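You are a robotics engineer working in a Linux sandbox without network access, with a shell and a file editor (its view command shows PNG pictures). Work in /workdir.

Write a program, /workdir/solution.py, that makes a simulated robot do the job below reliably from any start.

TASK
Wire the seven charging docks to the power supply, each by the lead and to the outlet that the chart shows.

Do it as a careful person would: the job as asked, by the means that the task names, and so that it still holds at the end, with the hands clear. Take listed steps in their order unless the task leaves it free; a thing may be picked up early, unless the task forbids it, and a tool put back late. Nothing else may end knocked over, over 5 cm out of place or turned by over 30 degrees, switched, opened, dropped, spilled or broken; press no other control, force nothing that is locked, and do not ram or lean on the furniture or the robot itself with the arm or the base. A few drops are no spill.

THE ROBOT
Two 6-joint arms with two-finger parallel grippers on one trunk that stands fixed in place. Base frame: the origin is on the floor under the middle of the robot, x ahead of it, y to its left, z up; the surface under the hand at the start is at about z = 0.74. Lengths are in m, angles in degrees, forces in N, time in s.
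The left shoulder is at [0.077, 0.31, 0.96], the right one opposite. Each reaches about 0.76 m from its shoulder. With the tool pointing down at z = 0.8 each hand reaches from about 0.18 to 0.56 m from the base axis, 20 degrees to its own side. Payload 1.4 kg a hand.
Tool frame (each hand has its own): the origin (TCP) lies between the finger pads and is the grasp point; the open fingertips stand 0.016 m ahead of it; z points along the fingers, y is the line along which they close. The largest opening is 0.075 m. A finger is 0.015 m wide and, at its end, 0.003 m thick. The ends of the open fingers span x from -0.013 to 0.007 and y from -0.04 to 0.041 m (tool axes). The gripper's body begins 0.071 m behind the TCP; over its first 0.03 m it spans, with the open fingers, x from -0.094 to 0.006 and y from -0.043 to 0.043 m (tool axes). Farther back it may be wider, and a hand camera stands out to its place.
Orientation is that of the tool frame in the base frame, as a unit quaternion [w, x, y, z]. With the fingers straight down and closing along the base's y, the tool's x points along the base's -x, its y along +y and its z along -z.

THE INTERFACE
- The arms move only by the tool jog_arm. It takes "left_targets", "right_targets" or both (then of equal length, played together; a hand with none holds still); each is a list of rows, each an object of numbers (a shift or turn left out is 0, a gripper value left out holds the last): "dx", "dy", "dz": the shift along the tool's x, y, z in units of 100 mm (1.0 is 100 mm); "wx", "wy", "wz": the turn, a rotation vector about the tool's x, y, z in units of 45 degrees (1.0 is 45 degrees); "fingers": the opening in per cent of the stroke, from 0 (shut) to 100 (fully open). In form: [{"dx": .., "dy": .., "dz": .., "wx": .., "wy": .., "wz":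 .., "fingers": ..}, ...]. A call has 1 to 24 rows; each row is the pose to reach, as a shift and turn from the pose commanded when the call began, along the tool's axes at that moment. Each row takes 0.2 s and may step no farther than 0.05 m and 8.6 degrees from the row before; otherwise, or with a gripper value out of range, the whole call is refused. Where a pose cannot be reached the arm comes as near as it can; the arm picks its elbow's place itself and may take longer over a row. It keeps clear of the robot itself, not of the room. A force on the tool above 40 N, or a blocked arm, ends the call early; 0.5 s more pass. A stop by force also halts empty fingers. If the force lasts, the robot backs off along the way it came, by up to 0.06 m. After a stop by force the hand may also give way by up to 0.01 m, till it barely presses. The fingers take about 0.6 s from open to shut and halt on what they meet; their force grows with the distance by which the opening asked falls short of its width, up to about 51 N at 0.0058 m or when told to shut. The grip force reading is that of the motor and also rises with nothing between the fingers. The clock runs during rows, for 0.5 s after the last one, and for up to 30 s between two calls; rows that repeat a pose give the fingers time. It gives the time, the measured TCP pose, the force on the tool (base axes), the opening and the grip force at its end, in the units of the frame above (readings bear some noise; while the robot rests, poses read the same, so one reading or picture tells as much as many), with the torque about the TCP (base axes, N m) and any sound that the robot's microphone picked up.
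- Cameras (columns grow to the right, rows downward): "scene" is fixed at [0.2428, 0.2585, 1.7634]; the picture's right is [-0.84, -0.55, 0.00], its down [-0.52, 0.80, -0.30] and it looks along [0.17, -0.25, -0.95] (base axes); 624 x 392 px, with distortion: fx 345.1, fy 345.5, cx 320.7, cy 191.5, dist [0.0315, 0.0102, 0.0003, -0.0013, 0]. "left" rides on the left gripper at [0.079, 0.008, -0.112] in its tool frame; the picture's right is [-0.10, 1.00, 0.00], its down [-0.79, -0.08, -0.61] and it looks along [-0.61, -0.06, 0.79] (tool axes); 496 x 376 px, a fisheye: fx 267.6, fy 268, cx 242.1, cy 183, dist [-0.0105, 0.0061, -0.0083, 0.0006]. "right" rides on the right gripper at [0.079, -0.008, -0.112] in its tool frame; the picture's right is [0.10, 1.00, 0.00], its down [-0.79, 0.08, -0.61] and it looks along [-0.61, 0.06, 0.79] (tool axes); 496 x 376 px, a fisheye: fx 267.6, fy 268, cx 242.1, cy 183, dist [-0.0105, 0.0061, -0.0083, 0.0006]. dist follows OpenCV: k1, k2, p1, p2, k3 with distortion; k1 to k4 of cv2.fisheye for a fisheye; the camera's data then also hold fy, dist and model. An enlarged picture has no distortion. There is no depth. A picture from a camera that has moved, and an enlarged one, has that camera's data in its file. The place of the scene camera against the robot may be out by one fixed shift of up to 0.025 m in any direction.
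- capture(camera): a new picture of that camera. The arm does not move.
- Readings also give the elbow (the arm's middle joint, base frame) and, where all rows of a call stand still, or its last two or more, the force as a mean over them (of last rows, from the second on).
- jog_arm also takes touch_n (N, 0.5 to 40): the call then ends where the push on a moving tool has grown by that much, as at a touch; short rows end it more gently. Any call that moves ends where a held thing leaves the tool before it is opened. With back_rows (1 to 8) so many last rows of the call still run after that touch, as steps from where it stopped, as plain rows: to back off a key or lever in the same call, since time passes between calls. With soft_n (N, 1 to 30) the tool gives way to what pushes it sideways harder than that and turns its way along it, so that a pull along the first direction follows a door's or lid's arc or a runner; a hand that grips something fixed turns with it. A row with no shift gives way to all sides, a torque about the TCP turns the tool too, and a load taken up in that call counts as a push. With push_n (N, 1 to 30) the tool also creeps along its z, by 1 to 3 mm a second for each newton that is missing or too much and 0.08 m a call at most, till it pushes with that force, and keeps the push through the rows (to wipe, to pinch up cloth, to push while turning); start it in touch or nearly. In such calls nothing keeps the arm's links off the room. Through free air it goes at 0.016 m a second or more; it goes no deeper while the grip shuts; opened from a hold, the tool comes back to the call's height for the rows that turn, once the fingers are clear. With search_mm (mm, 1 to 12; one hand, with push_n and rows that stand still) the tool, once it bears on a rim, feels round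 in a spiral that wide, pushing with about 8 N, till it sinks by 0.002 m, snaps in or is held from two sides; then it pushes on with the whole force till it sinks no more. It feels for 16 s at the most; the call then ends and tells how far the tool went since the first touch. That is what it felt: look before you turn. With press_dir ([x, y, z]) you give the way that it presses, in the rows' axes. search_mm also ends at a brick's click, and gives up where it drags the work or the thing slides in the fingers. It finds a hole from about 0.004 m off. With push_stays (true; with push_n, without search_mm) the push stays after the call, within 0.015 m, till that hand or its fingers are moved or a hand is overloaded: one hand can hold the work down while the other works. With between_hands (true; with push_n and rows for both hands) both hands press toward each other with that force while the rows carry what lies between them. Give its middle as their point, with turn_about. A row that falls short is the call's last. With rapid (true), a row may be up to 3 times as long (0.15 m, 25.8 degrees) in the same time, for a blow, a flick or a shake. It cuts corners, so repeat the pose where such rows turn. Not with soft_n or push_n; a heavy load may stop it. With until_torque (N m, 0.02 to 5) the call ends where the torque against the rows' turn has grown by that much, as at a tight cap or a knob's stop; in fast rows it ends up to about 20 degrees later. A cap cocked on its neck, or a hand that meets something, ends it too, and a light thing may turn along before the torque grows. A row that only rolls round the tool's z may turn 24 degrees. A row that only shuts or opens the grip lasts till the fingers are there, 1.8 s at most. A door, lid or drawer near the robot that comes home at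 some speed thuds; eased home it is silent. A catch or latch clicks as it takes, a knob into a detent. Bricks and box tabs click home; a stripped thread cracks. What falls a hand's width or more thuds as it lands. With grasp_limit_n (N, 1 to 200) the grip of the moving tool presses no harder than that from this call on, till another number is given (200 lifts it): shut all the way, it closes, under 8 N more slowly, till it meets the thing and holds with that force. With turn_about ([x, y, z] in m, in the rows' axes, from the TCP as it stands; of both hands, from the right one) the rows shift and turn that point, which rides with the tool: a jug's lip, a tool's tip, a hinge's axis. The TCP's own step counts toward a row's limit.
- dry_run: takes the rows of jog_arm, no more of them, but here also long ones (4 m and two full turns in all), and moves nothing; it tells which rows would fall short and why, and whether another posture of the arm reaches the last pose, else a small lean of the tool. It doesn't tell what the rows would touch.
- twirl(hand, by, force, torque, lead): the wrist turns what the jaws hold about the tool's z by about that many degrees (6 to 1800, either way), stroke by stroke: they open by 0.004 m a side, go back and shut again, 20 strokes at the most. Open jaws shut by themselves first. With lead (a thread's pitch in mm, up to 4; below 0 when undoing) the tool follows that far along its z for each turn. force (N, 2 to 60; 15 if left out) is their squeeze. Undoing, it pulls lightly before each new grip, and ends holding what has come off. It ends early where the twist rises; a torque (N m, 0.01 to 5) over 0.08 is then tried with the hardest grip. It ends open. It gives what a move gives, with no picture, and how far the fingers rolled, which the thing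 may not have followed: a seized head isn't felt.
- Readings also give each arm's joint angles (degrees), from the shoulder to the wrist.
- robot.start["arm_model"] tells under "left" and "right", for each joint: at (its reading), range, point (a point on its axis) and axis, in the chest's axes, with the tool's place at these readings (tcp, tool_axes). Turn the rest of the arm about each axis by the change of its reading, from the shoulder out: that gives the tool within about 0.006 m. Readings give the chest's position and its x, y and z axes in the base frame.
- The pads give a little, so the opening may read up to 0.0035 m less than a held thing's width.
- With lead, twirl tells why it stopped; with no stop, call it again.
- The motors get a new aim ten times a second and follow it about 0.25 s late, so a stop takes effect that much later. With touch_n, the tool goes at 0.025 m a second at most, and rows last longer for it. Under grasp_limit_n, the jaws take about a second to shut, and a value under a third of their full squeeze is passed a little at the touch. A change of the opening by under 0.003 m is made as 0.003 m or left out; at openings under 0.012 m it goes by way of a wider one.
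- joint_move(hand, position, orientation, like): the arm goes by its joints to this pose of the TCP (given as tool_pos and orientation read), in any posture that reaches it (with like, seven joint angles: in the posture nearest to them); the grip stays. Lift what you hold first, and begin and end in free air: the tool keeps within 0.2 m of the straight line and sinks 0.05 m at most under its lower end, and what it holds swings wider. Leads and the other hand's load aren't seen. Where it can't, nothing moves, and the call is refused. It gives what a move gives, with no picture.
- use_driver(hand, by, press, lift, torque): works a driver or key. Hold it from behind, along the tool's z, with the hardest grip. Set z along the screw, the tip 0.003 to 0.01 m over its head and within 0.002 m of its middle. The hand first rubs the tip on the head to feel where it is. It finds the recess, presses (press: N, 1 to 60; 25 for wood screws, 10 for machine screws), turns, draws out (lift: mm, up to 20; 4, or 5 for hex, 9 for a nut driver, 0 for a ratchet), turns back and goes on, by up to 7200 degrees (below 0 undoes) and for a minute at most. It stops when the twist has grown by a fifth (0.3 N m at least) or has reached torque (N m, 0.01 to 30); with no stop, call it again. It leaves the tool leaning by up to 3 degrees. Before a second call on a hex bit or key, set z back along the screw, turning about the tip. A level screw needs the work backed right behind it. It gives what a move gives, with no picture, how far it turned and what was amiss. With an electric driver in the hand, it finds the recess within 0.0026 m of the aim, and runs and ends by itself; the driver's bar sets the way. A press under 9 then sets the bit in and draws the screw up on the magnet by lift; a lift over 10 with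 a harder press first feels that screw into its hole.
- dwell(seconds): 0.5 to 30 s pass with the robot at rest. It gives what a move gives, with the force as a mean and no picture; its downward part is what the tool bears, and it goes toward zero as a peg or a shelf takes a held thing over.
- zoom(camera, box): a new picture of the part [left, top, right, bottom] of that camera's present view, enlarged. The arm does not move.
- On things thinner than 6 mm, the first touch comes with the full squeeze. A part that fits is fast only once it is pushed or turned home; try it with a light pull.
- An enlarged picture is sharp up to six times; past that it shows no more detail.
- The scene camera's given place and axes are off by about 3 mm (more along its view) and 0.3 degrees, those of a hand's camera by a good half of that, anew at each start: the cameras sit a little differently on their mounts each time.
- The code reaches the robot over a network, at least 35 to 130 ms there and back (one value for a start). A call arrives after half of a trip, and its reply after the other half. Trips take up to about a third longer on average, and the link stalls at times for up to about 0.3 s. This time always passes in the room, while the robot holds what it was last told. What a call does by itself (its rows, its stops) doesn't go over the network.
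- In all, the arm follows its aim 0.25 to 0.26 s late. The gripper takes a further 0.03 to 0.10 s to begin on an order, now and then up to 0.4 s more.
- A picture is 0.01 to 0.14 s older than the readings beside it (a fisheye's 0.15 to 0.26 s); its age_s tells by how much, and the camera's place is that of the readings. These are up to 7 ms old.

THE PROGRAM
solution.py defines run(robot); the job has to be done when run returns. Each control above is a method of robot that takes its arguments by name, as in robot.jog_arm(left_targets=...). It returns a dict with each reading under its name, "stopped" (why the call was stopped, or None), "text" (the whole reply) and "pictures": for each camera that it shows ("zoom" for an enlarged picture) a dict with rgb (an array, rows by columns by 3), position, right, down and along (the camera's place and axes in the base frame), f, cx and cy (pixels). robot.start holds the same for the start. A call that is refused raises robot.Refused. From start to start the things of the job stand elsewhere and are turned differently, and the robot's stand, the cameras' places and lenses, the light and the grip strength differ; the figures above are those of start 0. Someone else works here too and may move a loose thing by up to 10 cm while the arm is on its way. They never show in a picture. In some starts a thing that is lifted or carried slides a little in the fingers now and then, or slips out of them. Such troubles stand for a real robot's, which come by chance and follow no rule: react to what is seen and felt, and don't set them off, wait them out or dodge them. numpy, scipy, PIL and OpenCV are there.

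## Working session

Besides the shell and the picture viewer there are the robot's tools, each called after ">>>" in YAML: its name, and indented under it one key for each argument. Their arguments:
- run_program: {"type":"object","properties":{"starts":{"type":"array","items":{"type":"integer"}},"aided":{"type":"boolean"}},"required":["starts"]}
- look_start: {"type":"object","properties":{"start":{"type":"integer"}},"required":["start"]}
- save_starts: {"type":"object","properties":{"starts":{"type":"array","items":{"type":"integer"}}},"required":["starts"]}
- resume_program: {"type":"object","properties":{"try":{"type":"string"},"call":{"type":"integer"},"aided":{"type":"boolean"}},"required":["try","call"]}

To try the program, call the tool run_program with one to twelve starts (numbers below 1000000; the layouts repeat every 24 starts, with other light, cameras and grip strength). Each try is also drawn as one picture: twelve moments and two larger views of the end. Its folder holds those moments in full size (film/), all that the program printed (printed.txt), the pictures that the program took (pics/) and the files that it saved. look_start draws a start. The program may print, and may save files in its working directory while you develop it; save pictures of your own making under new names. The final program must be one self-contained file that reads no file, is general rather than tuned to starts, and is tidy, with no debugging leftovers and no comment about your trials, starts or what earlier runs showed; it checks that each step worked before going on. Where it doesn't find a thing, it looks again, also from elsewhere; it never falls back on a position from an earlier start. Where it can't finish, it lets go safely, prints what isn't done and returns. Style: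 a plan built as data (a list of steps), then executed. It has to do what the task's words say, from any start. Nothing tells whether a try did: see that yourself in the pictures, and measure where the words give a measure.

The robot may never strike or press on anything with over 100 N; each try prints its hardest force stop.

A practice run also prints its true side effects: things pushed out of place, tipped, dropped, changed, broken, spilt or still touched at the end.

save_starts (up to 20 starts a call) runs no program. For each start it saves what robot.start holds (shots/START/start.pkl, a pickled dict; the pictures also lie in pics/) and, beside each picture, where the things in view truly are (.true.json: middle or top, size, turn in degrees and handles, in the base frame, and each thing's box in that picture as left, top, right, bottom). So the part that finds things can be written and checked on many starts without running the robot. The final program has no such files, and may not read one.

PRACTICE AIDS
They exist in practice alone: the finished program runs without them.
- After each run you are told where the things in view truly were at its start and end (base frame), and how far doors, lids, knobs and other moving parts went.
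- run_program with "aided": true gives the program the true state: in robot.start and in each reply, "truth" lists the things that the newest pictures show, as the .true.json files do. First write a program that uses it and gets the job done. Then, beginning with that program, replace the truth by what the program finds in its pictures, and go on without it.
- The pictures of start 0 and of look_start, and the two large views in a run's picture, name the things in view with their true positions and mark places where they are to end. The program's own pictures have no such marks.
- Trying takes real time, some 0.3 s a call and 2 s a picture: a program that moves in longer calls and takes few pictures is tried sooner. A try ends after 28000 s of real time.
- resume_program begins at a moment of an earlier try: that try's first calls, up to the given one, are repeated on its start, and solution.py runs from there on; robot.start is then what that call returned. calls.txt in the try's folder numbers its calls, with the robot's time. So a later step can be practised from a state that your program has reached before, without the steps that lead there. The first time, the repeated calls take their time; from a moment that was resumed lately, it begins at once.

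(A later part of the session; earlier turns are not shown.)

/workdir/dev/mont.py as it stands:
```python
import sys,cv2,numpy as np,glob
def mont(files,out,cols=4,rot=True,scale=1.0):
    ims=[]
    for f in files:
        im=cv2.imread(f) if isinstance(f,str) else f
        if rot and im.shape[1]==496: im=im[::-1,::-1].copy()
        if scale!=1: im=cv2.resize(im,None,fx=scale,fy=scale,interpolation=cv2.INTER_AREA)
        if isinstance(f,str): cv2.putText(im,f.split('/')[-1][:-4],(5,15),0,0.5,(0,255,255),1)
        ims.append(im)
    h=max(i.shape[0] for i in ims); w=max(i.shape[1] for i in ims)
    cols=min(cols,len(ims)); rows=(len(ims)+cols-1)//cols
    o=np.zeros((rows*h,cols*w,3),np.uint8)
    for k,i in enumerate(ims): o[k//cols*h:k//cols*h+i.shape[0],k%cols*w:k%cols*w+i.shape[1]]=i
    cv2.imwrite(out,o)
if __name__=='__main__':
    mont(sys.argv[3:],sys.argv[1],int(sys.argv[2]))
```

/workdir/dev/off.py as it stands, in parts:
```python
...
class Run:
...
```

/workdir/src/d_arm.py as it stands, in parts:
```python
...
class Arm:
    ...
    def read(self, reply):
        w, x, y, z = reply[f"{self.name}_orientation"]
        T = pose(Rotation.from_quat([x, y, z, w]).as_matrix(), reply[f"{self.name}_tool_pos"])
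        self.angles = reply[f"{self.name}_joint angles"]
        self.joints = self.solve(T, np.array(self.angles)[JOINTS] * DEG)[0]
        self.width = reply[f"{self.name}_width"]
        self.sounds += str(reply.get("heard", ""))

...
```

```bash
cd /workdir; cat src/g_job.py; cat dev/build.sh dev/sum.sh dev/off.py dev/vw.py; cat dev/tail_rec.py
```

```text
# ------------------------------------------------------------------------------------ the job

LEADS = {socket: colour for outlet, colour, dock in CHART for socket in (f"outlet {outlet}", f"{dock} dock")}


class Job:
    """Knows where the plugs lie and which are in, and carries out the plan's steps."""

    def __init__(self, robot):
        self.arms = {name: Arm(robot, name) for name in ("left", "right")}
        self.arms["left"].partner, self.arms["right"].partner = self.arms["right"], self.arms["left"]
        self.ready = []
        self.lying = {colour: [] for colour in COLOURS}
        self.plugged = set()
        self.spares = []  # places of plugs that wait for their dock
        self.tried = []  # places where the fingers have been before
        self.overview = None

    def use(self, arm):
        """Gets the other arm out of this one's way."""
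        park(arm.partner)
        return arm

    def nearest_arm(self, y):
        if not self.ready:
            raise Trouble("neither hand has found the station")
        return min(self.ready, key=lambda arm: abs(apply(arm.base, [0, arm.side * 0.31, 0])[1] - y))

    # Finding plugs.

    def survey(self, y, colours, back=0.0, arm=None):
        """Looks down on the table round y and notes the loose plugs of these colours there."""
        spots = [(hand, tool_pose([-150 * MM - back, y * share, 150 * MM], 15 * DEG - 2 * back))
                 for share in (1, 0.8, 0.6) for hand in (arm, self.nearest_arm(y)) if hand]
        arm, spot = next(((hand, spot) for hand, spot in spots if hand.reaches(spot)), (None, None))
        if arm is None:
            return []
        self.use(arm).move(spot, pace=45 * MM, opening=STROKE)
        area = (-220 * MM - 1.6 * back, 65 * MM, max(y - 170 * MM, -0.42), min(y + 170 * MM, 0.42))
        view = self.overview = arm.look([(x, side, TABLE) for x in area[:2] for side in area[2:]])
        seen = []
        for colour in colours:
            found = [plug for plug, _ in find_plugs(view, colour, area) if self.is_loose(view, colour, plug)]
            self.lying[colour] = found + [plug for plug in self.lying[colour] if abs(plug[1, 3] - y) > 150 * MM
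                                          and all(distance(plug, other) > 25 * MM for other in found)]
            seen += [(colour, plug) for plug in found]
        say("survey", arm.name, round(y * 1000), *[c + show(p) for c, p in seen])
        return seen

    def is_loose(self, view, colour, plug):
        """Whether a plug that seems to lie on the table is neither plugged in nor the station."""
        eye = view.camera[:3, 3]
        for socket in (socket for socket in self.plugged if LEADS[socket] == colour):
            if np.linalg.norm(np.cross(seated(socket)[:3, 3] - eye, unit(plug[:3, 3] - eye))) < 10 * MM:
                return False
        return not on_station(plug[:3, 3], 5 * MM)

    def find(self, colour, toward):
        """Looks for the loose plugs of a lead: where they were last, then all over the table."""
        known = [plug for plug in self.lying[colour] if not self.is_spare(plug)] or self.lying[colour]
        hint = np.mean([plug[1, 3] for plug in known]) if known else toward
        places = sorted(np.arange(-300, 301, 150) * MM, key=lambda y: abs(y - hint))
        for y, back in [(hint, 0)] + [(y, back) for back in (0, 70 * MM) for y in places]:
            seen = self.survey(y, [colour], back, self.nearest_arm(toward))
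            if seen:
                return [plug for _, plug in seen]
        raise Trouble(f"no loose {colour} plug is in sight")

    def is_spare(self, plug):
        return any(distance(plug, spare) < 50 * MM for spare in self.spares)

    def inspect(self, arm, colour, plug):
        """Looks down on a plug from close by. Returns the loose plugs there and the picture."""
        heading = (heading_of(plug) + np.pi / 2) % np.pi - np.pi / 2
        spots = (tool_pose(plug[:3, 3] + turn([0, 0, heading * share]) @ [10 * MM - back, 0, 125 * MM], tilt * DEG,
                           heading * share) for share in (1, 0.5, 0) for back in (0, 40 * MM) for tilt in (15, 22, 5))
        spot = next((spot for spot in spots if clearance(spot, self.plugged) > 10 * MM and arm.reaches(spot)), None)
        if spot is None:
            raise Trouble(f"the {colour} plug cannot be looked at")
        self.use(arm).move(spot, pace=40 * MM, opening=STROKE)
        view = arm.look(box_round(plug[:3, 3], [60 * MM, 60 * MM, 0]))
        x, y = plug[:2, 3]
        found = [other for other, _ in find_plugs(view, colour, (x - 50 * MM, x + 50 * MM, y - 50 * MM, y + 50 * MM))
                 if self.is_loose(view, colour, other)]
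        if not found:
            raise Trouble(f"the {colour} plug is no longer where it was")
        return found, view

    # Choosing how to take a plug and where to put it.

    def can_grasp(self, arm, plug, hold):
        tools = [shifted(tool_for(plug, hold), UP * rise * MM) for rise in (0, 75, 20, 40)]
        return all(clearance(tool, self.plugged) > 1 * MM for tool in tools) and all(map(arm.reaches, tools[:2]))

    def can_insert(self, arm, socket, hold):
        tool = tool_for(seated(socket), hold)
        above = shifted(tool, [-42 * MM, 0, CARRY - SOCKETS[socket][2]])
        return clearance(tool) > 6 * MM and arm.reaches(tool) and arm.reaches(above)

    def choose(self, plugs, view, colour, toward, socket):
        """The best plug, arm and hold, and whether they serve for the socket without a change of grip."""
        options = []
        for plug, behind, reverse in itertools.product(plugs, (4, 1, 7, 9, -3, -7), (False, True)):
            xs = (np.arange(-10, 7) - behind) * (1 - 2 * reverse)
            flanks = max(share_taken(view, COLOURS, plug, xs, side * np.arange(9.5, 15), -5) for side in (-1, 1))
            fixed = (np.linalg.norm(plug[:3, 3] - toward) + 0.5 * covered(view, colour, plug) + reverse
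                     + 0.002 * abs(behind - 4) + self.is_spare(plug))
            for arm, tilt, shallow in itertools.product(self.ready, (30, 36, 22, 43, 12, 3), (False, True)):
                hold = holding(tilt * DEG, behind * MM, 3.5 * MM * shallow, reverse)
                gaps = np.array([distance(tool_for(plug, hold), other) for other in self.tried])
                cost = (fixed + (0.012 + 0.15 * flanks if shallow else 0.3 * flanks) + 0.003 * abs(tilt - 30)
                        + 0.02 * (arm is not self.nearest_arm(toward[1]))
                        + 0.03 * np.sum(np.exp(-(gaps / (3 * MM)) ** 2) + np.exp(-(gaps / (20 * MM)) ** 2)))
                options.append((cost + 0.3, len(options), plug, arm, hold, False))
                if socket and not reverse and tilt > 20:
                    options.append((cost, len(options), plug, arm, hold, True))
        for _, _, plug, arm, hold, direct in sorted(options):
            if self.can_grasp(arm, plug, hold) and (not direct or self.can_insert(arm, socket, hold)):
                return plug, arm, hold, direct
        raise Trouble(f"no hand can get at the {colour} plug")

    def free_spot(self, arm, colour, plug, hold, wish, view, socket=None):
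        """A bare place near wish for a held plug, from where it can be taken to its socket."""
        taken = np.any([mask for _, mask in colour_layers(view).values()], axis=0).astype(np.float32)
        room = np.stack(np.broadcast_arrays(np.arange(-20, 27, 3)[:, None], np.arange(-18, 19, 2), 0), axis=-1) * MM
        lanes = np.array([SOCKETS[other][1] for other in SOCKETS if other not in self.plugged and LEADS[other] != colour])
        options = []
        for x, y, heading in itertools.product(range(-150, -45, 15), range(-300, 301, 10), (0, -30, 30, -60, 60, -90, 90)):
            spot = plug_pose(x * MM, y * MM, TABLE + RADIUS, heading * DEG)
            if distance(spot, plug) > 18 * MM:
                pixels = view.project(apply(spot, room))
                crowd = sample(taken, pixels).mean() + 0.1 * (1 - view.inside(pixels).mean())
                options.append((np.linalg.norm(spot[:2, 3] - wish[:2]) + 0.6 * crowd + 0.06 * abs(heading * DEG)
                                + 0.025 * np.exp(-((lanes - y * MM) / (14 * MM)) ** 2).max(initial=0), len(options), spot))
        takers = [(other, holding(tilt * DEG)) for other in self.ready for tilt in (30, 36, 22)
                  if socket is None or self.can_insert(other, socket, holding(tilt * DEG))]
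        fallback = None
        for _, _, spot in sorted(options)[:1500]:
            if self.can_grasp(arm, spot, hold):
                if any(self.can_grasp(other, shifted(spot, [0, -other.side * 20 * MM, 0]), grip) for other, grip in takers):
                    return spot
                fallback = spot if fallback is None else fallback
        if fallback is None:
            raise Trouble(f"there is no place to lay the {colour} plug down")
        return fallback

    def take(self, colour, plugs, toward, socket=None):
        """Picks up one of these plugs.

        Returns the arm, the hold, where the plug lay, and whether it can go straight to the socket.
        """
        plug, arm, _, _ = self.choose(plugs, self.overview, colour, toward, socket)
        plugs, view = self.inspect(arm, colour, plug)
        plug, arm, hold, direct = self.choose(plugs, view, colour, toward, socket)
        say("choice", arm.name, show(plug), "hold", show(tool_pose([0, 0, 0], TILT) @ hold), "direct", direct, "cover %.2f" % covered(view, colour, plug))
        self.tried.append(tool_for(plug, hold))
        hold = grasp(self.use(arm), colour, plug, hold, view.camera[:3, 3] - plug[:3, 3])
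        arm.move(shifted(arm.tool, UP * 30 * MM), pace=10 * MM)
        hold, view = check_hold(arm, colour, hold)
        self.lying[colour] = [other for other in self.lying[colour] if distance(other, plug) > 20 * MM]
        alone = arm.width < GRIPPED[1] and covered(view, colour, arm.tool @ hold) < 0.06
        return arm, hold, plug, alone, direct

    def put(self, arm, colour, hold, spot):
        say("put", colour, show(spot))
        self.lying[colour].append(spot)
        lay_down(arm, colour, hold, spot)

    # The steps of the plan.

    def get_bearings(self, hand):
        """Learns where the station is for one hand, and where the plugs lie on its side."""
        arm = self.use(self.arms[hand])
        calibrate(arm)
        if arm not in self.ready:
            self.ready.append(arm)
        for y in (60 * MM, 280 * MM):
            self.survey(arm.side * y, COLOURS, arm=arm)

    def set_aside(self, colour, y):
        """Lays one plug of a lead down near y, to wait there for its dock."""
        wish = np.array([-60 * MM, y, TABLE])
        for _ in range(4):
            self.survey(y, [])
            there = self.overview
            arm, hold, plug, alone, _ = self.take(colour, self.find(colour, y), wish)
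            spot = (self.free_spot(arm, colour, plug, hold, wish, there) if alone else
                    self.free_spot(arm, colour, plug, hold, plug[:3, 3], self.overview))
            self.put(arm, colour, hold, spot)
            if abs(spot[1, 3] - y) < 70 * MM:
                self.spares.append(spot)
                return
        raise Trouble(f"the {colour} plug cannot be set aside")

    def make_room(self, socket):
        """Draws back other leads' plugs that could not be reached once this socket is in use."""
        face, side, _ = SOCKETS[socket]
        limit, width = (-62 * MM, 28 * MM) if face == 0 else (-15 * MM, 42 * MM)
        others = [colour for colour in COLOURS if colour != LEADS[socket] and not self.is_wired(colour)]
        for _ in range(4):
            if not any(abs(plug[1, 3] - side) < 100 * MM for colour in others for plug in self.lying[colour]):
                return
            near = [(colour, plug) for colour, plug in self.survey(side, others)
                    if plug[0, 3] > limit and abs(plug[1, 3] - side) < width]
            if not near:
                return
            colour, plug = near[0]
            arm, hold, plug, _, _ = self.take(colour, [plug], plug[:3, 3])
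            wish = np.array([limit - 30 * MM, plug[1, 3], TABLE])
            self.put(arm, colour, hold, self.free_spot(arm, colour, plug, hold, wish, self.overview))

    def is_wired(self, colour):
        return sum(LEADS[socket] == colour for socket in self.plugged) == 2

    def connect(self, socket):
        """Puts a loose plug of the right lead into a socket."""
        colour, mouth = LEADS[socket], SOCKETS[socket]
        for relays in range(5):
            arm, hold, plug, alone, direct = self.take(colour, self.find(colour, mouth[1]), mouth, socket)
            if direct and (alone or relays > 2 and arm.width < GRIPPED[1]):
                break
            self.put(arm, colour, hold, self.free_spot(arm, colour, plug, hold, plug[:3, 3], self.overview, socket))
        else:
            raise Trouble(f"the {colour} plug cannot be brought to {socket}")
        insert(arm, colour, socket, hold)
        self.plugged.add(socket)
        self.tried.clear()
        let_go(arm)

    def shortfalls(self):
        """How far each plug stands out of its socket, as seen from above; None where it is gone."""
        readings, empty = {socket: [] for socket in self.plugged}, set()
        for y in np.array([200, 70, -70, -200]) * MM:
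            arm = self.use(self.nearest_arm(y))
            spots = [tool_pose([x * MM, y, 203 * MM], tilt * DEG) for x in (-5, -35, -65) for tilt in (15, 22)]
            arm.move(next(filter(arm.reaches, spots), spots[-1]), pace=45 * MM, opening=STROKE)
            view = arm.look(box_round([20 * MM, y, 27 * MM], [60 * MM, 150 * MM, 35 * MM]))
            near = [socket for socket in self.plugged if abs(SOCKETS[socket][1] - y) < 135 * MM]
            for socket, short in standing_out(view, near).items():
                if short is not None:
                    readings[socket].append(short)
                elif find_socket(view, SOCKETS[socket]) is not None:
                    empty.add(socket)
        say("shortfalls", {s: np.round(np.array(r) * 1000, 1).tolist() for s, r in sorted(readings.items())}, empty)
        return {socket: np.mean(shorts) if shorts else None if socket in empty else 0.0
                for socket, shorts in readings.items()}

    def reseat(self, socket, short):
        """Grips a plug that has crept out of its socket and pushes it home again."""
        options = [(arm, holding(tilt * DEG)) for tilt in (30, 36, 22) for arm in self.ready]
        arm, hold = next(((arm, hold) for arm, hold in options if self.can_insert(arm, socket, hold)), options[0])
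        self.use(arm).move(shifted(tool_for(seated(socket), hold), [-30 * MM, 0, 110 * MM]), pace=40 * MM)
        hold = grasp(arm, LEADS[socket], seated(socket, short), hold)
        arm.sounds = ""
        push_home(arm, hold, SOCKETS[socket])
        let_go(arm)

    def check_all(self):
        """Looks at every socket, and mends what is not right."""
        for _ in range(4):
            shorts = self.shortfalls()
            self.plugged -= {socket for socket, short in shorts.items() if short is None}
            faults = [socket for socket in SOCKETS if socket not in self.plugged or shorts[socket] > 2 * MM]
            if not faults:
                return
            for socket in faults:
                if socket in self.plugged:
                    self.attempt("reseat", socket, shorts[socket])
                else:
                    self.attempt("connect", socket)
        raise Trouble("these may not be right: " + ", ".join(faults))

    def finish(self):
        for arm in self.arms.values():
            park(arm)

    def attempt(self, name, *arguments):
        """Carries out a step. If it goes wrong, frees the hands and returns why."""
        say("=====", name, arguments)
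        try:
            getattr(self, name)(*arguments)
        except (Trouble, self.arms["left"].robot.Refused) as trouble:
            say("TROUBLE", trouble)
            for arm in self.ready:
                free_hand(arm)
            return str(trouble)
        return None


def standing_out(view, sockets):
    """How far the plugs in these sockets stand out, measured against each other; None if unseen."""
    slack = np.r_[6 * MM, 4 * MM, 0.3 * MM, 1e-6, 2 * DEG, 2 * DEG]
    fits = {socket: fit_plug(view, LEADS[socket], seated(socket), slack, 6 * MM) for socket in sockets}
    seen = [socket for socket in sockets if fits[socket][1] > 0.45]
    shorts = dict.fromkeys(sockets)
    if seen:
        homes = np.array([seated(socket)[:3, 3] for socket in seen])
        pixels = view.project([fits[socket][0][:3, 3] for socket in seen])
        fit_camera(view, homes, pixels, view.camera, np.r_[[2 * MM] * 3, [0.4 * DEG] * 3], 0.6)
        for socket, home, pixel in zip(seen, homes, pixels):
            shorts[socket] = home[0] - view.on_plane(pixel, 2, home[2])[0]
    return shorts


def make_plan():
    """The steps, each as the name of one of Job's methods and its arguments."""
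    ends = {colour: (f"outlet {outlet}", f"{dock} dock") for outlet, colour, dock in CHART}
    plan = [("get_bearings", "left"), ("get_bearings", "right")]
    order = {"P": "yellow:a yellow:0 red:0 red:1 green:0 green:1 white:0 white:1 blue:0 blue:1 orange:0 yellow:1 purple:0 purple:1 orange:1",
             "R": "yellow:a yellow:0 green:0 green:a white:0 blue:0 blue:1 red:0 red:1 green:1 white:1 purple:0 purple:1 orange:0 orange:1 yellow:1"}[MODE]
    for colour, end in (word.split(":") for word in order.split()):
        if end == "a":
            plan.append(("set_aside", colour, {"yellow": -150 * MM, "green": 100 * MM}[colour]))
        else:
            plan += [("make_room", ends[colour][int(end)]), ("connect", ends[colour][int(end)])]
    return plan + [("check_all",), ("finish",)]


def run(robot):
    job = Job(robot)
    for step in make_plan():
        for _ in range({"check_all": 1, "make_room": 2}.get(step[0], 4)):
            trouble = job.attempt(*step)
            if trouble is None:
                break
        else:
            print("not done:", *step, "-", trouble)
#!/bin/bash
cd /workdir
cat src/[a-z]_*.py dev/tail_rec.py > solution.py
echo "MODE='${1:-A}'" >> solution.py
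python3 -m py_compile solution.py
#!/bin/bash
# condensed story of a run
for d in /workdir/runs/$1*; do echo "## $(basename $d) $(grep MODE $d/printed.txt)"; 
python3 - $d/printed.txt <<'P'
import sys,re
out=[];cur=None
for l in open(sys.argv[1]):
    m=re.match(r"\[c(\d+) v(-?\d+)\] (.*)",l)
    if not m:
        if l.startswith('not done') or 'Error' in l: out.append('\n  '+l.strip())
        continue
    c,v,t=m.groups()
    if t.startswith('====='):
        n=t.split()[1]; a=re.sub(r"[()',]",'',' '.join(t.split()[2:])).replace('outlet ','o').replace(' dock','')
        if n in('get_bearings','finish'): continue
        cur=' %s%s@%s'%({'connect':'','make_room':'room:','set_aside':'aside:'}.get(n,n+':'),a[:12],v)
        if n!='make_room': out.append(cur); cur=None
    else:
        k=None
        if t.startswith('TROUBLE'): k='[v%s %s]'%(v,t[8:].replace('the ','').replace(' plug','')[:40])
        elif t.startswith('put'): k='+put'
        elif t.startswith('socket'): k='.'
        elif t.startswith('too wide'): k='+wide'
        elif 'pop' in t: k='+POP'
        if k:
            if cur: out.append(cur); cur=None
            out.append(k)
print(''.join(out)[:int(2500)])
P
done
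"""offline helpers: load the src modules and recorded views"""
import glob,pickle,sys,os
import numpy as np,cv2
np.set_printoptions(suppress=True,precision=2,linewidth=190)
for f in sorted(glob.glob('/workdir/src/[a-z]_*.py')): exec(compile(open(f).read(),f,'exec'))
sys.path.insert(0,'/workdir/dev')
from mont import mont
SC=np.r_[[1000]*3,[57.3]*3]
class Run:
    def __init__(s,name):
        s.dir=glob.glob(f'/workdir/runs/{name}*')[0]
        s.log=pickle.load(open(s.dir+'/log.pkl','rb'))
        s.files=sorted(glob.glob(s.dir+'/pics/*zoom.png'),key=lambda f:int(os.path.basename(f).split('_')[0]))
        s.views=s.log['views']; s.calls=s.log['calls']
        z=np.cumsum([c[0]=='zoom' for c in s.calls]); s.files=[s.files[z[d['n']-1]-1] for d in s.views]
    def view(s,k,placed=False):
        d=s.views[k]
        v=View(dict(rgb=cv2.imread(s.files[k])[:,:,::-1],f=d['focal'],cx=d['centre'][0],cy=d['centre'][1]),d['camera' if placed else 'camera0'].copy())
        v.tool=d['tool']; return v
def draw(v,plugs=(),pts=(),up=1):
    im=np.ascontiguousarray(v.rgb[:,:,::-1]).astype(np.uint8)
    for p in plugs:
        o,_=outline(v,p)
        for x,y in v.project(apply(p,o)): cv2.circle(im,(int(x*16),int(y*16)),12,(255,0,255),-1,cv2.LINE_AA,4)
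        x,y=v.project(apply(p,TIP)); cv2.circle(im,(int(x*16),int(y*16)),30,(0,255,255),1,cv2.LINE_AA,4)
    for x,y in pts: cv2.circle(im,(int(x*16),int(y*16)),20,(0,0,255),-1,cv2.LINE_AA,4)
    return im
exec(open('/workdir/dev/off.py').read())
ims=[]
for a in sys.argv[2:]:
    if 'start' in a: r=Run(a); continue
    im=cv2.imread(r.files[int(a)])[::-1,::-1].copy()
    cv2.putText(im,r.dir.split('/')[-1]+' v'+a+' '+r.views[int(a)]['tag'].split('/')[-1],(5,15),0,0.5,(0,255,255),1); ims.append(im)
mont(ims,'/workdir/v/a.png',int(sys.argv[1]),rot=False)


# ---- development recorder
import pickle as _pickle, time as _time, traceback as _tb
np.set_printoptions(suppress=True, precision=2, linewidth=170)
_LOG = {"calls": [], "views": []}
class _Rec:
    def __init__(s, robot):
        s.r = robot; s.start = robot.start; s.Refused = robot.Refused
    def __getattr__(s, n):
        def f(**k):
            t = _time.time()
            r = getattr(s.r, n)(**k)
            _LOG["calls"].append((n, k, {a: b for a, b in r.items() if a != "pictures"}, _time.time() - t))
            return r
        return f
_look = Arm.look
def _rec_look(self, *a, **k):
    v = _look(self, *a, **k)
    import sys
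    d = dict(hand=self.name, camera0=v.camera.copy(), tool=self.tool, focal=v.focal, centre=v.centre, n=len(_LOG["calls"]), width=self.width,
             tag="/".join(sys._getframe(i).f_code.co_name for i in (3, 2, 1)), view=v)
    for old in _LOG["views"][-8:-7]:
        if "view" in old: old["camera"] = old.pop("view").camera
    _LOG["views"].append(d)
    return v
Arm.look = _rec_look
def say(*a):
    print(f"[c{len(_LOG['calls'])} v{len(_LOG['views']) - 1}]", *a)
_run = run
def run(robot):
    global MODE
    MODE = MODE[int(round(robot.start["left_tool_pos"][0] * 1e4)) % len(MODE)]
    print("MODE", MODE)
    t = _time.time()
    try:
        _run(_Rec(robot))
    finally:
        for d in _LOG["views"]:
            if "view" in d: d["camera"] = d.pop("view").camera
        _pickle.dump(_LOG, open("log.pkl", "wb"))
        print("real time", round(_time.time() - t), "in calls", round(sum(c[3] for c in _LOG["calls"])))
def show(p):
    return "(%.1f %.1f %.1f h%.1f p%.1f)" % (*(p[:3, 3] * 1000), heading_of(p) / DEG, pitch_of(p) / DEG)
```

```bash
cd /workdir; python3 - <<'P'
s=open('dev/off.py').read()
s=s.replace("s.dir=glob.glob(f'/workdir/runs/{name}*')[0]","s.dir=(glob.glob(f'/workdir/runs/{name}')+glob.glob(f'/workdir/runs/{name}_*'))[0]")
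open('dev/off.py','w').write(s)
P
ls runs | tail -12; ls runs/014_start2; dev/sum.sh 014; nproc; free -g
```

```text
012_start16
012_start21
012_start6
013_start0
014_start0
014_start13
014_start16
014_start2
014_start21
014_start22
014_start6
014_start7
calls.txt
film
film.png
log.pkl
pics
printed.txt
solution.py
## 014_start0 MODE R
 aside:yellow -0.15@19+put o7@25. o2@32. aside:green 0.1@38+put o4@43. o3@50. scrubber@56. room:o1@62+put o1@67. radio@74. torch@80[v83 fingers missed green] torch@83[v85 green is no longer where it was] torch@85+put[v92 fingers missed green] torch@92[v95 fingers missed green]
  not done: connect torch dock - the fingers missed the green plug scanner@96. o5@104. battery@111. o6@118. pager@124.. mister@131. check_all:@137 torch@141[v144 fingers missed green] torch@148[v151 fingers missed green] torch@155+put[v161 green is no longer where it was] reseat:o1 np.float6@165 torch@166+put.[v176 these may not be right: outlet 1, torch ]
  not done: check_all - these may not be right: outlet 1, torch dock
## 014_start13 MODE P
 aside:yellow -0.15@19+put o7@25. o1@32.. radio@41+put. o2@51[v54 fingers missed green] o2@54+put[v58 green lead is snagged] o2@58[v60 green is no longer where it was] o2@60[v62 green is no longer where it was]
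  not done: connect outlet 2 - the green plug is no longer where it was torch@63[v66 fingers missed green] torch@66. o4@72. scanner@80......[v93 white does not go into scanner dock] scanner@93[v95 white is no longer where it was] scanner@95[v97 white is no longer where it was] scanner@97[v99 white is no longer where it was]
  not done: connect scanner dock - the white plug is no longer where it was o3@100[v102 blue is no longer where it was] o3@102[v104 blue is no longer where it was] o3@104[v106 blue is no longer where it was] o3@106[v108 blue is no longer where it was]
  not done: connect outlet 3 - the blue plug is no longer where it was scrubber@109.. o6@117. mister@124[v128 right arm does not reach there] mister@128+put+put. o5@144......[v155 purple does not go into outlet 5] o5@155......[v166 purple does not go into outlet 5] o5@166[v169 fingers missed purple] o5@169.[v178 purple slipped out of fingers]
  not done: connect outlet 5 - the purple plug slipped out of the fingers battery@179. pager@185+put. check_all:@195 o2@199[v201 green is no longer where it was] o3@201[v202 blue cannot be looked at] o5@202......[v213 purple does not go into outlet 5] scanner@213[v224 no loose white is in sight] scrubber@224[v227 right arm does not reach there] o2@231[v232 no hand can get at green] o3@232[v235 right arm does not reach there] o5@235......[v246 purple does not go into outlet 5] scanner@246[v257 no loose white is in sight] scrubber@257[v260 right arm does not reach there] o2@264[v265 no hand can get at green] o3@265[v268 right arm does not reach there] o5@268. scanner@274[v285 no loose white is in sight] scrubber@285. o1@295[v304 red is no longer where it was] o2@304......[v316 green does not go into outlet 2] o3@316[v327 no loose blue is in sight] scanner@327[v328 no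 hand can get at white][v328 these may not be right: outlet 1, outlet]
  not done: check_all - these may not be right: outlet 1, outlet 2, outlet 3, scanner dock
## 014_start16 MODE P
 aside:yellow -0.15@19+put o7@25. o1@32. radio@39. o2@46. torch@53. o4@59. scanner@66. o3@72. scrubber@78. o6@85. mister@91. o5@97. battery@104. pager@110.. check_all:@117
## 014_start2 MODE P
 aside:yellow -0.15@19+put o7@25. o1@32. radio@39. o2@46. torch@52. o4@58. scanner@66[v71 fingers missed white] scanner@71[v74 fingers missed white] scanner@74[v85 no loose white is in sight] scanner@85[v96 no loose white is in sight]
  not done: connect scanner dock - no loose white plug is in sight o3@96[v99 fingers missed blue] o3@99[v102 fingers missed blue] o3@102[v105 fingers missed blue] o3@105[v108 fingers missed blue]
  not done: connect outlet 3 - the fingers missed the blue plug scrubber@108. o6@115. mister@122[v124 yellow is no longer where it was] mister@124[v126 yellow is no longer where it was] mister@126.. o5@135. battery@142. pager@148. check_all:@154 o3@158[v167 blue is no longer where it was] scanner@167[v171 white sits badly in fingers] o3@175[v179 blue is no longer where it was] scanner@179[v180 no hand can get at white] o3@184[v188 blue is no longer where it was] scanner@188[v199 no loose white is in sight] o3@203[v212 blue is no longer where it was] scanner@212[v223 no loose white is in sight][v223 these may not be right: outlet 3, scanne]
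  not done: check_all - these may not be right: outlet 3, scanner dock
## 014_start21 MODE R
 aside:yellow -0.15@19+put room:o7@24+put o7@29. o2@36. aside:green 0.1@42+put o4@48. o3@55. scrubber@62. room:o1@68+put o1@73. radio@80. torch@86. scanner@92......[v104 white does not go into scanner dock] scanner@104[v107 fingers missed white] scanner@107[v110 white is no longer where it was] scanner@110[v112 white is no longer where it was]
  not done: connect scanner dock - the white plug is no longer where it was room:o5@112+put o5@117. battery@124. o6@131+put. pager@141. mister@147. check_all:@153 scanner@157[v159 white is no longer where it was][v159 right arm does not reach there]
  not done: check_all - the right arm does not reach there[v159 right arm does not reach there][v159 right arm does not reach there][v159 right arm does not reach there][v159 right arm does not reach there]
  not done: finish - the right arm does not reach there
## 014_start22 MODE P
 aside:yellow -0.15@19+put room:o7@24+put+put o7@33. o1@40. radio@47. o2@54. torch@61. o4@67. scanner@74[v82 white is no longer where it was] scanner@82[v93 no loose white is in sight] scanner@93[v104 no loose white is in sight] scanner@104[v115 white is no longer where it was]
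  not done: connect scanner dock - the white plug is no longer where it was o3@115. scrubber@121[v122 no hand can get at blue] scrubber@122[v123 no hand can get at blue] scrubber@123[v124 no hand can get at blue] scrubber@124[v125 no hand can get at blue]
  not done: connect scrubber dock - no hand can get at the blue plug o6@126. mister@132. o5@139. battery@146. pager@152. check_all:@158 scanner@162[v173 no loose white is in sight] scrubber@173[v177 no hand can get at blue] scanner@181[v192 no loose white is in sight] scrubber@192[v193 no hand can get at blue] scanner@197[v208 no loose white is in sight] scrubber@208[v209 no hand can get at blue] scanner@213[v224 no loose white is in sight] scrubber@224[v225 no hand can get at blue][v225 these may not be right: scanner dock, sc]
  not done: check_all - these may not be right: scanner dock, scrubber dock
## 014_start6 MODE R
 aside:yellow -0.15@19+put o7@25. o2@31. aside:green 0.1@37+put o4@42[v45 fingers missed white] o4@45[v48 fingers missed white] o4@48. o3@55. scrubber@62. room:o1@68+put o1@73. radio@80. torch@86. scanner@92. o5@100. battery@107. o6@114[v117 fingers missed orange] o6@117[v120 fingers missed orange] o6@120[v123 fingers missed orange] o6@123+put+put.. pager@139. mister@145. check_all:@151 scrubber@155[v166 no loose blue is in sight] scrubber@170[v174 no hand can get at blue] scrubber@178[v189 no loose blue is in sight] scrubber@193[v204 no loose blue is in sight][v204 these may not be right: scrubber dock]
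  not done: check_all - these may not be right: scrubber dock
## 014_start7 MODE R
 aside:yellow -0.15@19+put o7@25. o2@32. aside:green 0.1@38+put o4@43[v46 fingers missed white] o4@46. o3@53. scrubber@59. room:o1@65+put o1@70. radio@77. torch@83. scanner@89[v94 fingers missed white] scanner@94[v95 white cannot be looked at] scanner@95[v96 white cannot be looked at] scanner@96[v97 white cannot be looked at]
  not done: connect scanner dock - the white plug cannot be looked at o5@98. battery@105. o6@112. pager@118......[v129 orange does not go into pager dock] pager@129[v132 orange is no longer where it was] pager@132[v134 orange is no longer where it was] pager@134[v136 orange is no longer where it was]
  not done: connect pager dock - the orange plug is no longer where it was mister@137. check_all:@143 scanner@147[v148 white cannot be looked at] pager@148[v151 fingers missed orange] scanner@155[v156 white cannot be looked at] pager@156+put+put[v164 orange lead is snagged] reseat:o5 np.float6@168 scanner@169[v170 white cannot be looked at] pager@170. scanner@180[v181 white cannot be looked at][v181 these may not be right: scanner dock]
  not done: check_all - these may not be right: scanner dock
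2
               total        used        free      shared  buff/cache   available
Mem:               3           0           3           0           0           3
Swap:              0           0           0
```

View /workdir/runs/014_start2/film.png

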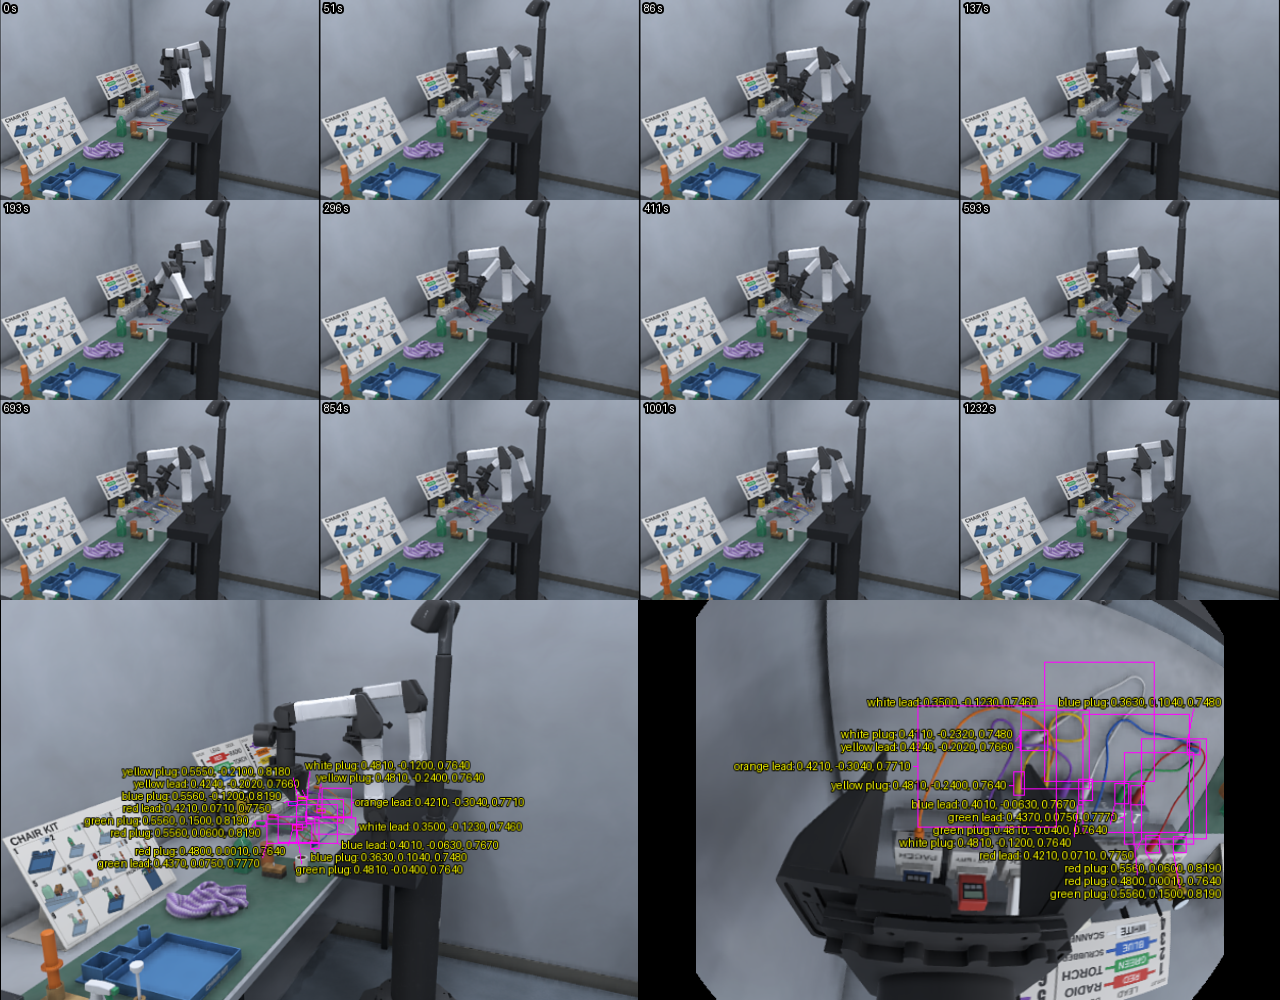

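```bash
cd /workdir; grep -n "" runs/014_start2/printed.txt | sed -n '1,400p' | grep -E "v(6[6-9]|7[0-9]|9[6-9]|10[0-9]|12[0-9]|13[0-5])\]" | cut -c1-220
```

```text
154:[c293 v66] survey right 90 blue(-132.3 167.8 -19.2 h0.9 p-3.1) blue(-136.3 179.8 -17.5 h118.0 p-3.5)
155:[c293 v66] ===== connect ('scanner dock',)
156:[c295 v67] survey right 90
157:[c297 v68] survey right 150
158:[c299 v69] survey right 0 white(-113.8 -124.0 -18.9 h-42.3 p-2.9)
159:[c301 v70] choice right (-114.4 -123.2 -18.6 h-42.6 p-1.4) hold (17.0 0.0 -15.5 h0.0 p0.0) direct True cover 0.00
160:[c303 v71] hover (-114.1 -121.4 -17.5 h-42.3 p-0.2) 0.83 (-116.8 -119.1 -15.0 h-42.5 p-2.5) 0.85 (-118.8 -119.4 -7.4 h-42.4 p-1.7) 0.33
161:[c305 v71] down [2.92 2.7  1.73]
162:[c306 v71] grip 0.0013
163:[c306 v71] TROUBLE the fingers missed the white plug
164:[c310 v71] ===== connect ('scanner dock',)
165:[c312 v72] survey right -124 white(-106.7 -120.7 -19.2 h-49.6 p-0.2)
166:[c314 v73] choice right (-105.9 -122.0 -18.2 h-50.2 p-0.8) hold (17.0 0.0 -15.5 h0.0 p0.0) direct True cover 0.00
167:[c316 v74] hover (-104.8 -119.6 -17.4 h-49.4 p-0.3) 0.85 (-107.4 -116.9 -14.6 h-49.8 p-2.6) 0.83 (-108.2 -118.9 -5.6 h-52.5 p1.9) 0.30
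168:[c318 v74] down [3.04 0.95 2.87]
169:[c319 v74] grip 0.0014
170:[c319 v74] TROUBLE the fingers missed the white plug
171:[c323 v74] ===== connect ('scanner dock',)
172:[c325 v75] survey right -121
173:[c327 v76] survey right -150
174:[c329 v77] survey right 0
175:[c331 v78] survey right -300
176:[c333 v79] survey right 150
195:[c376 v96] survey right -300
196:[c376 v96] TROUBLE no loose white plug is in sight
198:[c376 v96] ===== make_room ('outlet 3',)
199:[c376 v96] ===== connect ('outlet 3',)
200:[c378 v97] survey right 174 blue(-133.7 164.4 -19.2 h0.1 p-3.3) blue(-130.4 182.6 -18.9 h-9.1 p-3.9)
201:[c380 v98] choice right (-131.6 163.5 -18.7 h-0.1 p-0.6) hold (17.0 0.0 -15.5 h0.0 p0.0) direct True cover 0.05
202:[c382 v99] hover (-132.1 165.6 -17.2 h-0.2 p0.1) 0.93 (-134.9 165.3 -15.1 h0.1 p-1.9) 0.93 (-140.5 164.8 -11.0 h0.6 p-5.8) 0.70
203:[c388 v99] down [3.27 5.42 8.03]
204:[c389 v99] grip 0.0
205:[c389 v99] TROUBLE the fingers missed the blue plug
206:[c393 v99] ===== connect ('outlet 3',)
207:[c395 v100] survey right 173 blue(-131.7 167.0 -19.0 h0.2 p-3.2) blue(-137.3 178.1 -17.0 h118.5 p3.2) blue(-128.0 185.0 -19.0 h-6.4 p-3.9)
208:[c397 v101] choice right (-130.6 167.9 -18.5 h-0.3 p-0.9) hold (17.0 0.0 -15.5 h0.0 p0.0) direct True cover 0.09
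209:[c399 v102] hover (-131.4 169.2 -16.9 h-0.4 p-0.2) 0.85 (-134.1 169.1 -14.8 h-0.1 p-2.1) 0.85 (-140.0 169.0 -10.0 h0.8 p-4.3) 0.50
210:[c401 v102] down [3.73 8.59 8.91]
211:[c402 v102] grip 0.0
212:[c402 v102] TROUBLE the fingers missed the blue plug
213:[c406 v102] ===== connect ('outlet 3',)
214:[c408 v103] survey right 177 blue(-130.7 169.0 -18.6 h0.6 p-2.8) blue(-126.6 187.3 -18.9 h-5.8 p-4.4)
215:[c410 v104] choice right (-129.9 170.2 -18.5 h0.3 p-1.2) hold (12.0 0.0 -15.5 h0.0 p0.0) direct True cover 0.14
216:[c412 v105] hover (-131.3 171.1 -17.7 h0.1 p-0.4) 0.81 (-134.0 170.9 -15.6 h0.3 p-2.5) 0.81 (-140.3 170.6 -8.5 h1.1 p-0.5) 0.33
217:[c414 v105] down [3.5  3.77 6.91]
218:[c415 v105] grip 0.0
219:[c415 v105] TROUBLE the fingers missed the blue plug
220:[c419 v105] ===== connect ('outlet 3',)
221:[c421 v106] survey right 178 blue(-127.7 171.1 -18.4 h-0.2 p-2.5) blue(-125.3 195.6 -18.8 h-2.7 p-4.0)
222:[c423 v107] choice right (-123.2 198.7 -17.5 h-3.3 p0.0) hold (12.0 0.0 -15.5 h0.0 p0.0) direct True cover 0.19
223:[c425 v108] hover (-124.6 199.6 -17.0 h-3.2 p0.5) 0.83 (-128.1 199.5 -14.4 h-3.0 p-2.3) 0.83 (-132.1 198.3 -6.8 h-4.3 p0.5) 0.20
224:[c428 v108] down [2.24 3.08 6.47]
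225:[c429 v108] grip 0.003
226:[c429 v108] TROUBLE the fingers missed the blue plug
228:[c434 v108] ===== make_room ('scrubber dock',)
229:[c434 v108] ===== connect ('scrubber dock',)
230:[c436 v109] survey right 183 blue(-123.7 171.9 -19.2 h0.5 p-4.8) blue(-118.9 207.4 -18.8 h0.6 p-3.6)
263:[c485 v121] held (10.0 -0.9 -16.6 h-0.7 p0.6) 0.67 expected (10.1 -1.0 -16.7 h-0.7 p0.6) cover 0.00 w 0.0135
264:[c485 v121] socket True [ 0.   -0.56  0.18] tip [-12.47  -0.44   1.02] bias [ 0.14 -0.08 -0.04 -0.48  0.22  0.11]
265:[c489 v121] near [-5.12  0.05  0.08]
266:[c490 v121] poke [ 2.96 -0.35 -1.87]
267:[c491 v121]   push (4, 4) [ 4.79 -0.4  -0.14] 
268:[c492 v121]   stop: stopped in row 6 (right hand): the arm was blocked; the commanded pose is now the measured one
269:[c492 v121]   push (8, 12, 15, 18, 20, 20) [ 9.9  -0.1   0.02] 
270:[c494 v121]   stop: stopped in row 9 (right hand): the arm was blocked; the commanded pose is now the measured one
271:[c494 v121]   push (12, 18, 23, 26, 26) [14.3  -0.16  1.24] snap
272:[c498 v121] ===== make_room ('mister dock',)
273:[c500 v122] survey right -90 white(-88.2 -114.4 -18.7 h-51.6 p-2.2) purple(-28.2 -210.3 -18.7 h-6.9 p-4.4) purple(-24.7 -160.0 -19.0 h-3.5 p-5.0) orange(1.0 -242.9 -18.9 h-22.0 p-4.5)
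274:[c500 v122] ===== connect ('mister dock',)
275:[c502 v123] survey right -147 yellow(-31.5 -144.8 -19.0 h-5.5 p-5.5)
276:[c504 v124] TROUBLE the yellow plug is no longer where it was
277:[c505 v124] ===== connect ('mister dock',)
278:[c507 v125] survey right -145 yellow(-33.3 -141.7 -19.0 h-5.5 p-5.8)
279:[c509 v126] TROUBLE the yellow plug is no longer where it was
280:[c509 v126] ===== connect ('mister dock',)
281:[c511 v127] survey right -142 yellow(-32.7 -142.3 -19.0 h-5.7 p-5.4)
282:[c513 v128] choice right (-31.4 -145.4 -18.4 h-7.3 p-0.9) hold (17.0 0.0 -15.5 h0.0 p0.0) direct True cover 0.00
283:[c515 v129] hover (-30.1 -142.9 -18.3 h-6.9 p0.5) 0.85 (-34.3 -142.8 -15.2 h-6.9 p-2.6) 0.78 (-41.5 -143.4 -7.8 h-8.1 p-0.3) 0.33
284:[c517 v129] down [4.15 2.32 5.62]
285:[c518 v129] grip 0.0127
286:[c520 v130] held (12.4 -0.9 -19.7 h0.8 p0.5) 0.74 expected (12.8 0.0 -20.1 h0.0 p0.0) cover 0.00 w 0.0127
287:[c521 v130]   carry (-28.4 -142.0 79.9 h-6.0 p0.8) strain 0.2
288:[c522 v130]   carry (16.5 -90.5 79.1 h-0.0 p-0.4) strain 0.4
289:[c523 v130]   carry (18.2 -89.3 54.4 h0.1 p-0.2) strain 0.7
290:[c526 v132] held (12.3 -1.0 -19.6 h0.8 p0.3) 0.69 expected (12.4 -0.9 -19.7 h0.8 p0.5) cover 0.00 w 0.0126
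291:[c526 v132] socket True [-0.    0.26  0.85] tip [-13.85   2.23  -0.66] bias [-0.09 -0.23  0.03 -0.69  0.   -0.05]
292:[c530 v132] near [-7.52 -0.52 -0.53]
293:[c531 v132] poke [ 3.49  0.52 -0.95]
294:[c532 v132]   push (4, 4) [5.   0.06 0.35] 
295:[c533 v132]   stop: stopped in row 6 (right hand): the arm was blocked; the commanded pose is now the measured one
296:[c533 v132]   push (8, 12, 15, 18, 20, 20) [10.14  0.39  3.99] 
297:[c535 v132]   stop: stopped in row 9 (right hand): the arm was blocked; the commanded pose is now the measured one
298:[c535 v132]   push (12, 18, 23, 26, 26) [10.88  0.38  4.43] 
299:[c537 v132]   push (0, 0) [-4.52 -0.35 -2.29] 
300:[c539 v133] held (11.4 -1.3 -20.6 h-0.5 p-5.5) 0.7 expected (12.3 -1.0 -19.6 h0.8 p0.3) cover 0.00 w 0.0125
301:[c541 v134] held (11.6 -1.3 -20.6 h-0.5 p-5.4) 0.7 expected (11.4 -1.3 -20.6 h-0.5 p-5.5) cover 0.00 w 0.0125
302:[c541 v134] socket True [-0.    1.47 -0.63] tip [-17.2   -2.97  -1.57] bias [ 0.24 -0.17 -0.15 -1.    0.44  0.08]
303:[c547 v134] near [-4.46  0.16  0.32]
304:[c548 v134] poke [ 3.15 -1.   -0.31]
305:[c549 v134]   push (4, 4) [ 5.59 -1.18  1.68] 
306:[c550 v134]   stop: stopped in row 6 (right hand): the held thing left the tool; the commanded pose is now the measured one
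307:[c550 v134]   push (8, 12, 15, 18, 20, 20) [127.26   2.79 144.8 ] snap
308:[c553 v134] ===== make_room ('outlet 5',)
309:[c555 v135] survey right -40 white(-92.8 -116.9 -18.7 h129.4 p3.8)
310:[c555 v135] ===== connect ('outlet 5',)
```

```bash
cd /workdir; cat > dev/pc.py <<'P'
exec(open('/workdir/dev/off.py').read())
r=Run(sys.argv[1])
for n in range(int(sys.argv[2]),int(sys.argv[3])+1):
    c=r.calls[n-1]
    print('--',n,c[0],end=' ')
    k=c[1]
    for key,val in k.items():
        if key.endswith('targets'):
            print(key,len(val))
            if len(sys.argv)>4:
              for row in val: print('    ',{a:round(b,3) for a,b in row.items()})
        else: print(key,val,end=' ')
    rep=c[2]
    for h in('left','right'):
        if h+'_tool_pos' in rep and (h+'_targets' in k or k.get('hand')==h): print('   ',h,rep['time_s'],rep[h+'_tool_pos'],rep[h+'_joint angles'],rep[h+'_wrist_force'],rep[h+'_width'],rep.get('stopped'),rep.get('heard'))
    print()
P
python3 dev/pc.py 014_start2 547 553 1; python3 - <<'P'
exec(open('/workdir/dev/off.py').read())
r=Run('014_start2'); print(r.calls[549][2]['text'])
P
```

```text
-- 547 jog_arm right_targets 2
     {'dx': -0.037, 'dy': 0.003, 'dz': 0.006, 'wx': 0.001, 'wy': -0.02, 'wz': 0.003}
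     {'dx': -0.037, 'dy': 0.003, 'dz': 0.006, 'wx': 0.001, 'wy': -0.02, 'wz': 0.003}
    right 779.5 [0.5263, -0.2056, 0.8447] [12.7, 28.6, 0.0, 106.6, 6.7, 96.9, 12.4] [-0.7, -0.7, -0.8] 0.0125 None None

-- 548 jog_arm right_targets 5
     {'dx': -0.001, 'dy': 0.029, 'dz': 0.061, 'wx': -0.012, 'wy': 0.008, 'wz': -0.004}
     {'dx': -0.026, 'dy': 0.006, 'dz': 0.083, 'wx': -0.008, 'wy': 0.004, 'wz': 0.003}
     {'dx': -0.051, 'dy': 0.006, 'dz': 0.106, 'wx': -0.007, 'wy': 0.0, 'wz': 0.005}
     {'dx': -0.071, 'dy': 0.006, 'dz': 0.125, 'wx': -0.007, 'wy': -0.003, 'wz': 0.007}
     {'dx': -0.079, 'dy': 0.006, 'dz': 0.132, 'wx': -0.007, 'wy': -0.005, 'wz': 0.008}
    right 781.1 [0.534, -0.2067, 0.8441] [12.4, 30.0, 0.0, 104.3, 7.8, 96.9, 12.4] [-10.9, -2.1, 2.8] 0.0125 None None

-- 549 jog_arm right_targets 2
     {'dx': -0.353, 'dy': 0.044, 'dz': -0.054, 'wx': -0.018, 'wy': -0.138, 'wz': 0.01}
     {'dx': -0.353, 'dy': 0.044, 'dz': -0.054, 'wx': -0.018, 'wy': -0.138, 'wz': 0.01}
    right 782.1 [0.5364, -0.2068, 0.846] [12.4, 30.3, 0.0, 103.4, 8.4, 97.1, 12.4] [-11.7, -2.3, -1.0] 0.0125 None None

-- 550 jog_arm right_targets 6
     {'dx': -0.364, 'dy': 0.024, 'dz': 0.023, 'wx': -0.01, 'wy': -0.15, 'wz': 0.024}
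     {'dx': -0.71, 'dy': 0.042, 'dz': -0.011, 'wx': -0.019, 'wy': -0.3, 'wz': 0.05}
     {'dx': -0.968, 'dy': 0.051, 'dz': -0.06, 'wx': -0.026, 'wy': -0.413, 'wz': 0.07}
     {'dx': -1.223, 'dy': 0.056, 'dz': -0.128, 'wx': -0.033, 'wy': -0.525, 'wz': 0.091}
     {'dx': -1.391, 'dy': 0.057, 'dz': -0.184, 'wx': -0.038, 'wy': -0.6, 'wz': 0.105}
     {'dx': -1.391, 'dy': 0.057, 'dz': -0.184, 'wx': -0.038, 'wy': -0.6, 'wz': 0.105}
    right 784.2 [0.649, -0.2047, 0.9717] [11.0, 30.0, 0.0, 96.4, -17.0, 99.6, 12.1] [2.6, 1.2, 0.1] 0.0 stopped in row 6 (right hand): the held thing left the tool; the commanded pose is now the measured one snap

-- 551 joint_move hand right position [0.6489998330491351, -0.20469999649461984, 0.9716999879522079] orientation [0.5778574520362777, 0.055986201488993435, 0.8127997573681849, 0.047988173451325965] like [11.0, 30.0, 0.0, 96.4, -17.0, 99.6, 12.1]     right 785.0 [0.6491, -0.2037, 0.9714] [11.1, 30.0, 0.0, 96.4, -17.1, 99.6, 12.1] [0.0, -0.3, -0.6] 0.0 None None

-- 552 jog_arm right_targets 2
     {'fingers': 29.333}
     {'fingers': 29.333}
    right 786.2 [0.6492, -0.2039, 0.9713] [11.0, 30.0, 0.0, 96.4, -17.1, 99.6, 12.1] [-1.1, -0.5, -0.5] 0.022 None None

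-- 553 jog_arm right_targets 6
     {'dx': -0.104, 'dy': 0.043, 'dz': -0.144, 'wx': 0.008, 'wy': 0.0, 'wz': 0.011}
     {'dx': -0.184, 'dy': 0.055, 'dz': -0.222, 'wx': 0.008, 'wy': 0.0, 'wz': 0.011}
     {'dx': -0.223, 'dy': 0.06, 'dz': -0.261, 'wx': 0.008, 'wy': 0.0, 'wz': 0.011}
     {'dx': -0.247, 'dy': 0.064, 'dz': -0.285, 'wx': 0.008, 'wy': 0.0, 'wz': 0.011}
     {'dx': -0.259, 'dy': 0.065, 'dz': -0.296, 'wx': 0.008, 'wy': 0.0, 'wz': 0.011}
     {'dx': -0.263, 'dy': 0.066, 'dz': -0.3, 'wx': 0.008, 'wy': 0.0, 'wz': 0.011}
    right 788.1 [0.6361, -0.2038, 1.0006] [11.4, 25.2, 0.0, 96.7, -12.5, 99.9, 12.4] [7.7, 0.7, -0.2] 0.022 None None

time_s: 784.2
left_tool_pos: [0.3065, 0.3614, 1.0092]
left_orientation: [0.02, -0.033, 0.999, 0.01]
left_wrist_force: [0.4, 0.9, -0.1]
left_wrist_torque: [0.03, 0.03, 0.01]
left_width: 0.075
left_finger_force: 0.0
left_joint angles: [-12.1, 3.6, 0.0, 93.9, 80.1, 90.7, -8.3]
left_elbow: [0.0962, 0.3082, 1.223]
right_tool_pos: [0.649, -0.2047, 0.9717]
right_orientation: [0.578, 0.056, 0.813, 0.048]
right_wrist_force: [2.6, 1.2, 0.1]
right_wrist_torque: [0.05, 0.1, 0.06]
right_width: 0.0
right_finger_force: 43.4
right_joint angles: [11.0, 30.0, 0.0, 96.4, -17.0, 99.6, 12.1]
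right_elbow: [0.2089, -0.271, 1.189]
right joints allow a turn about the tool's z of: [100.0, -130.0]
chest position: [-0.0001, -0.0001, 0.9601]
chest axes: [[1.0, 0.0, 0.0], [0.0, 1.0, 0.0], [0.0, 0.0, 1.0]]
heard: snap
stops so far: 14
stopped in row 6 (right hand): the held thing left the tool; the commanded pose is now the measured one
```

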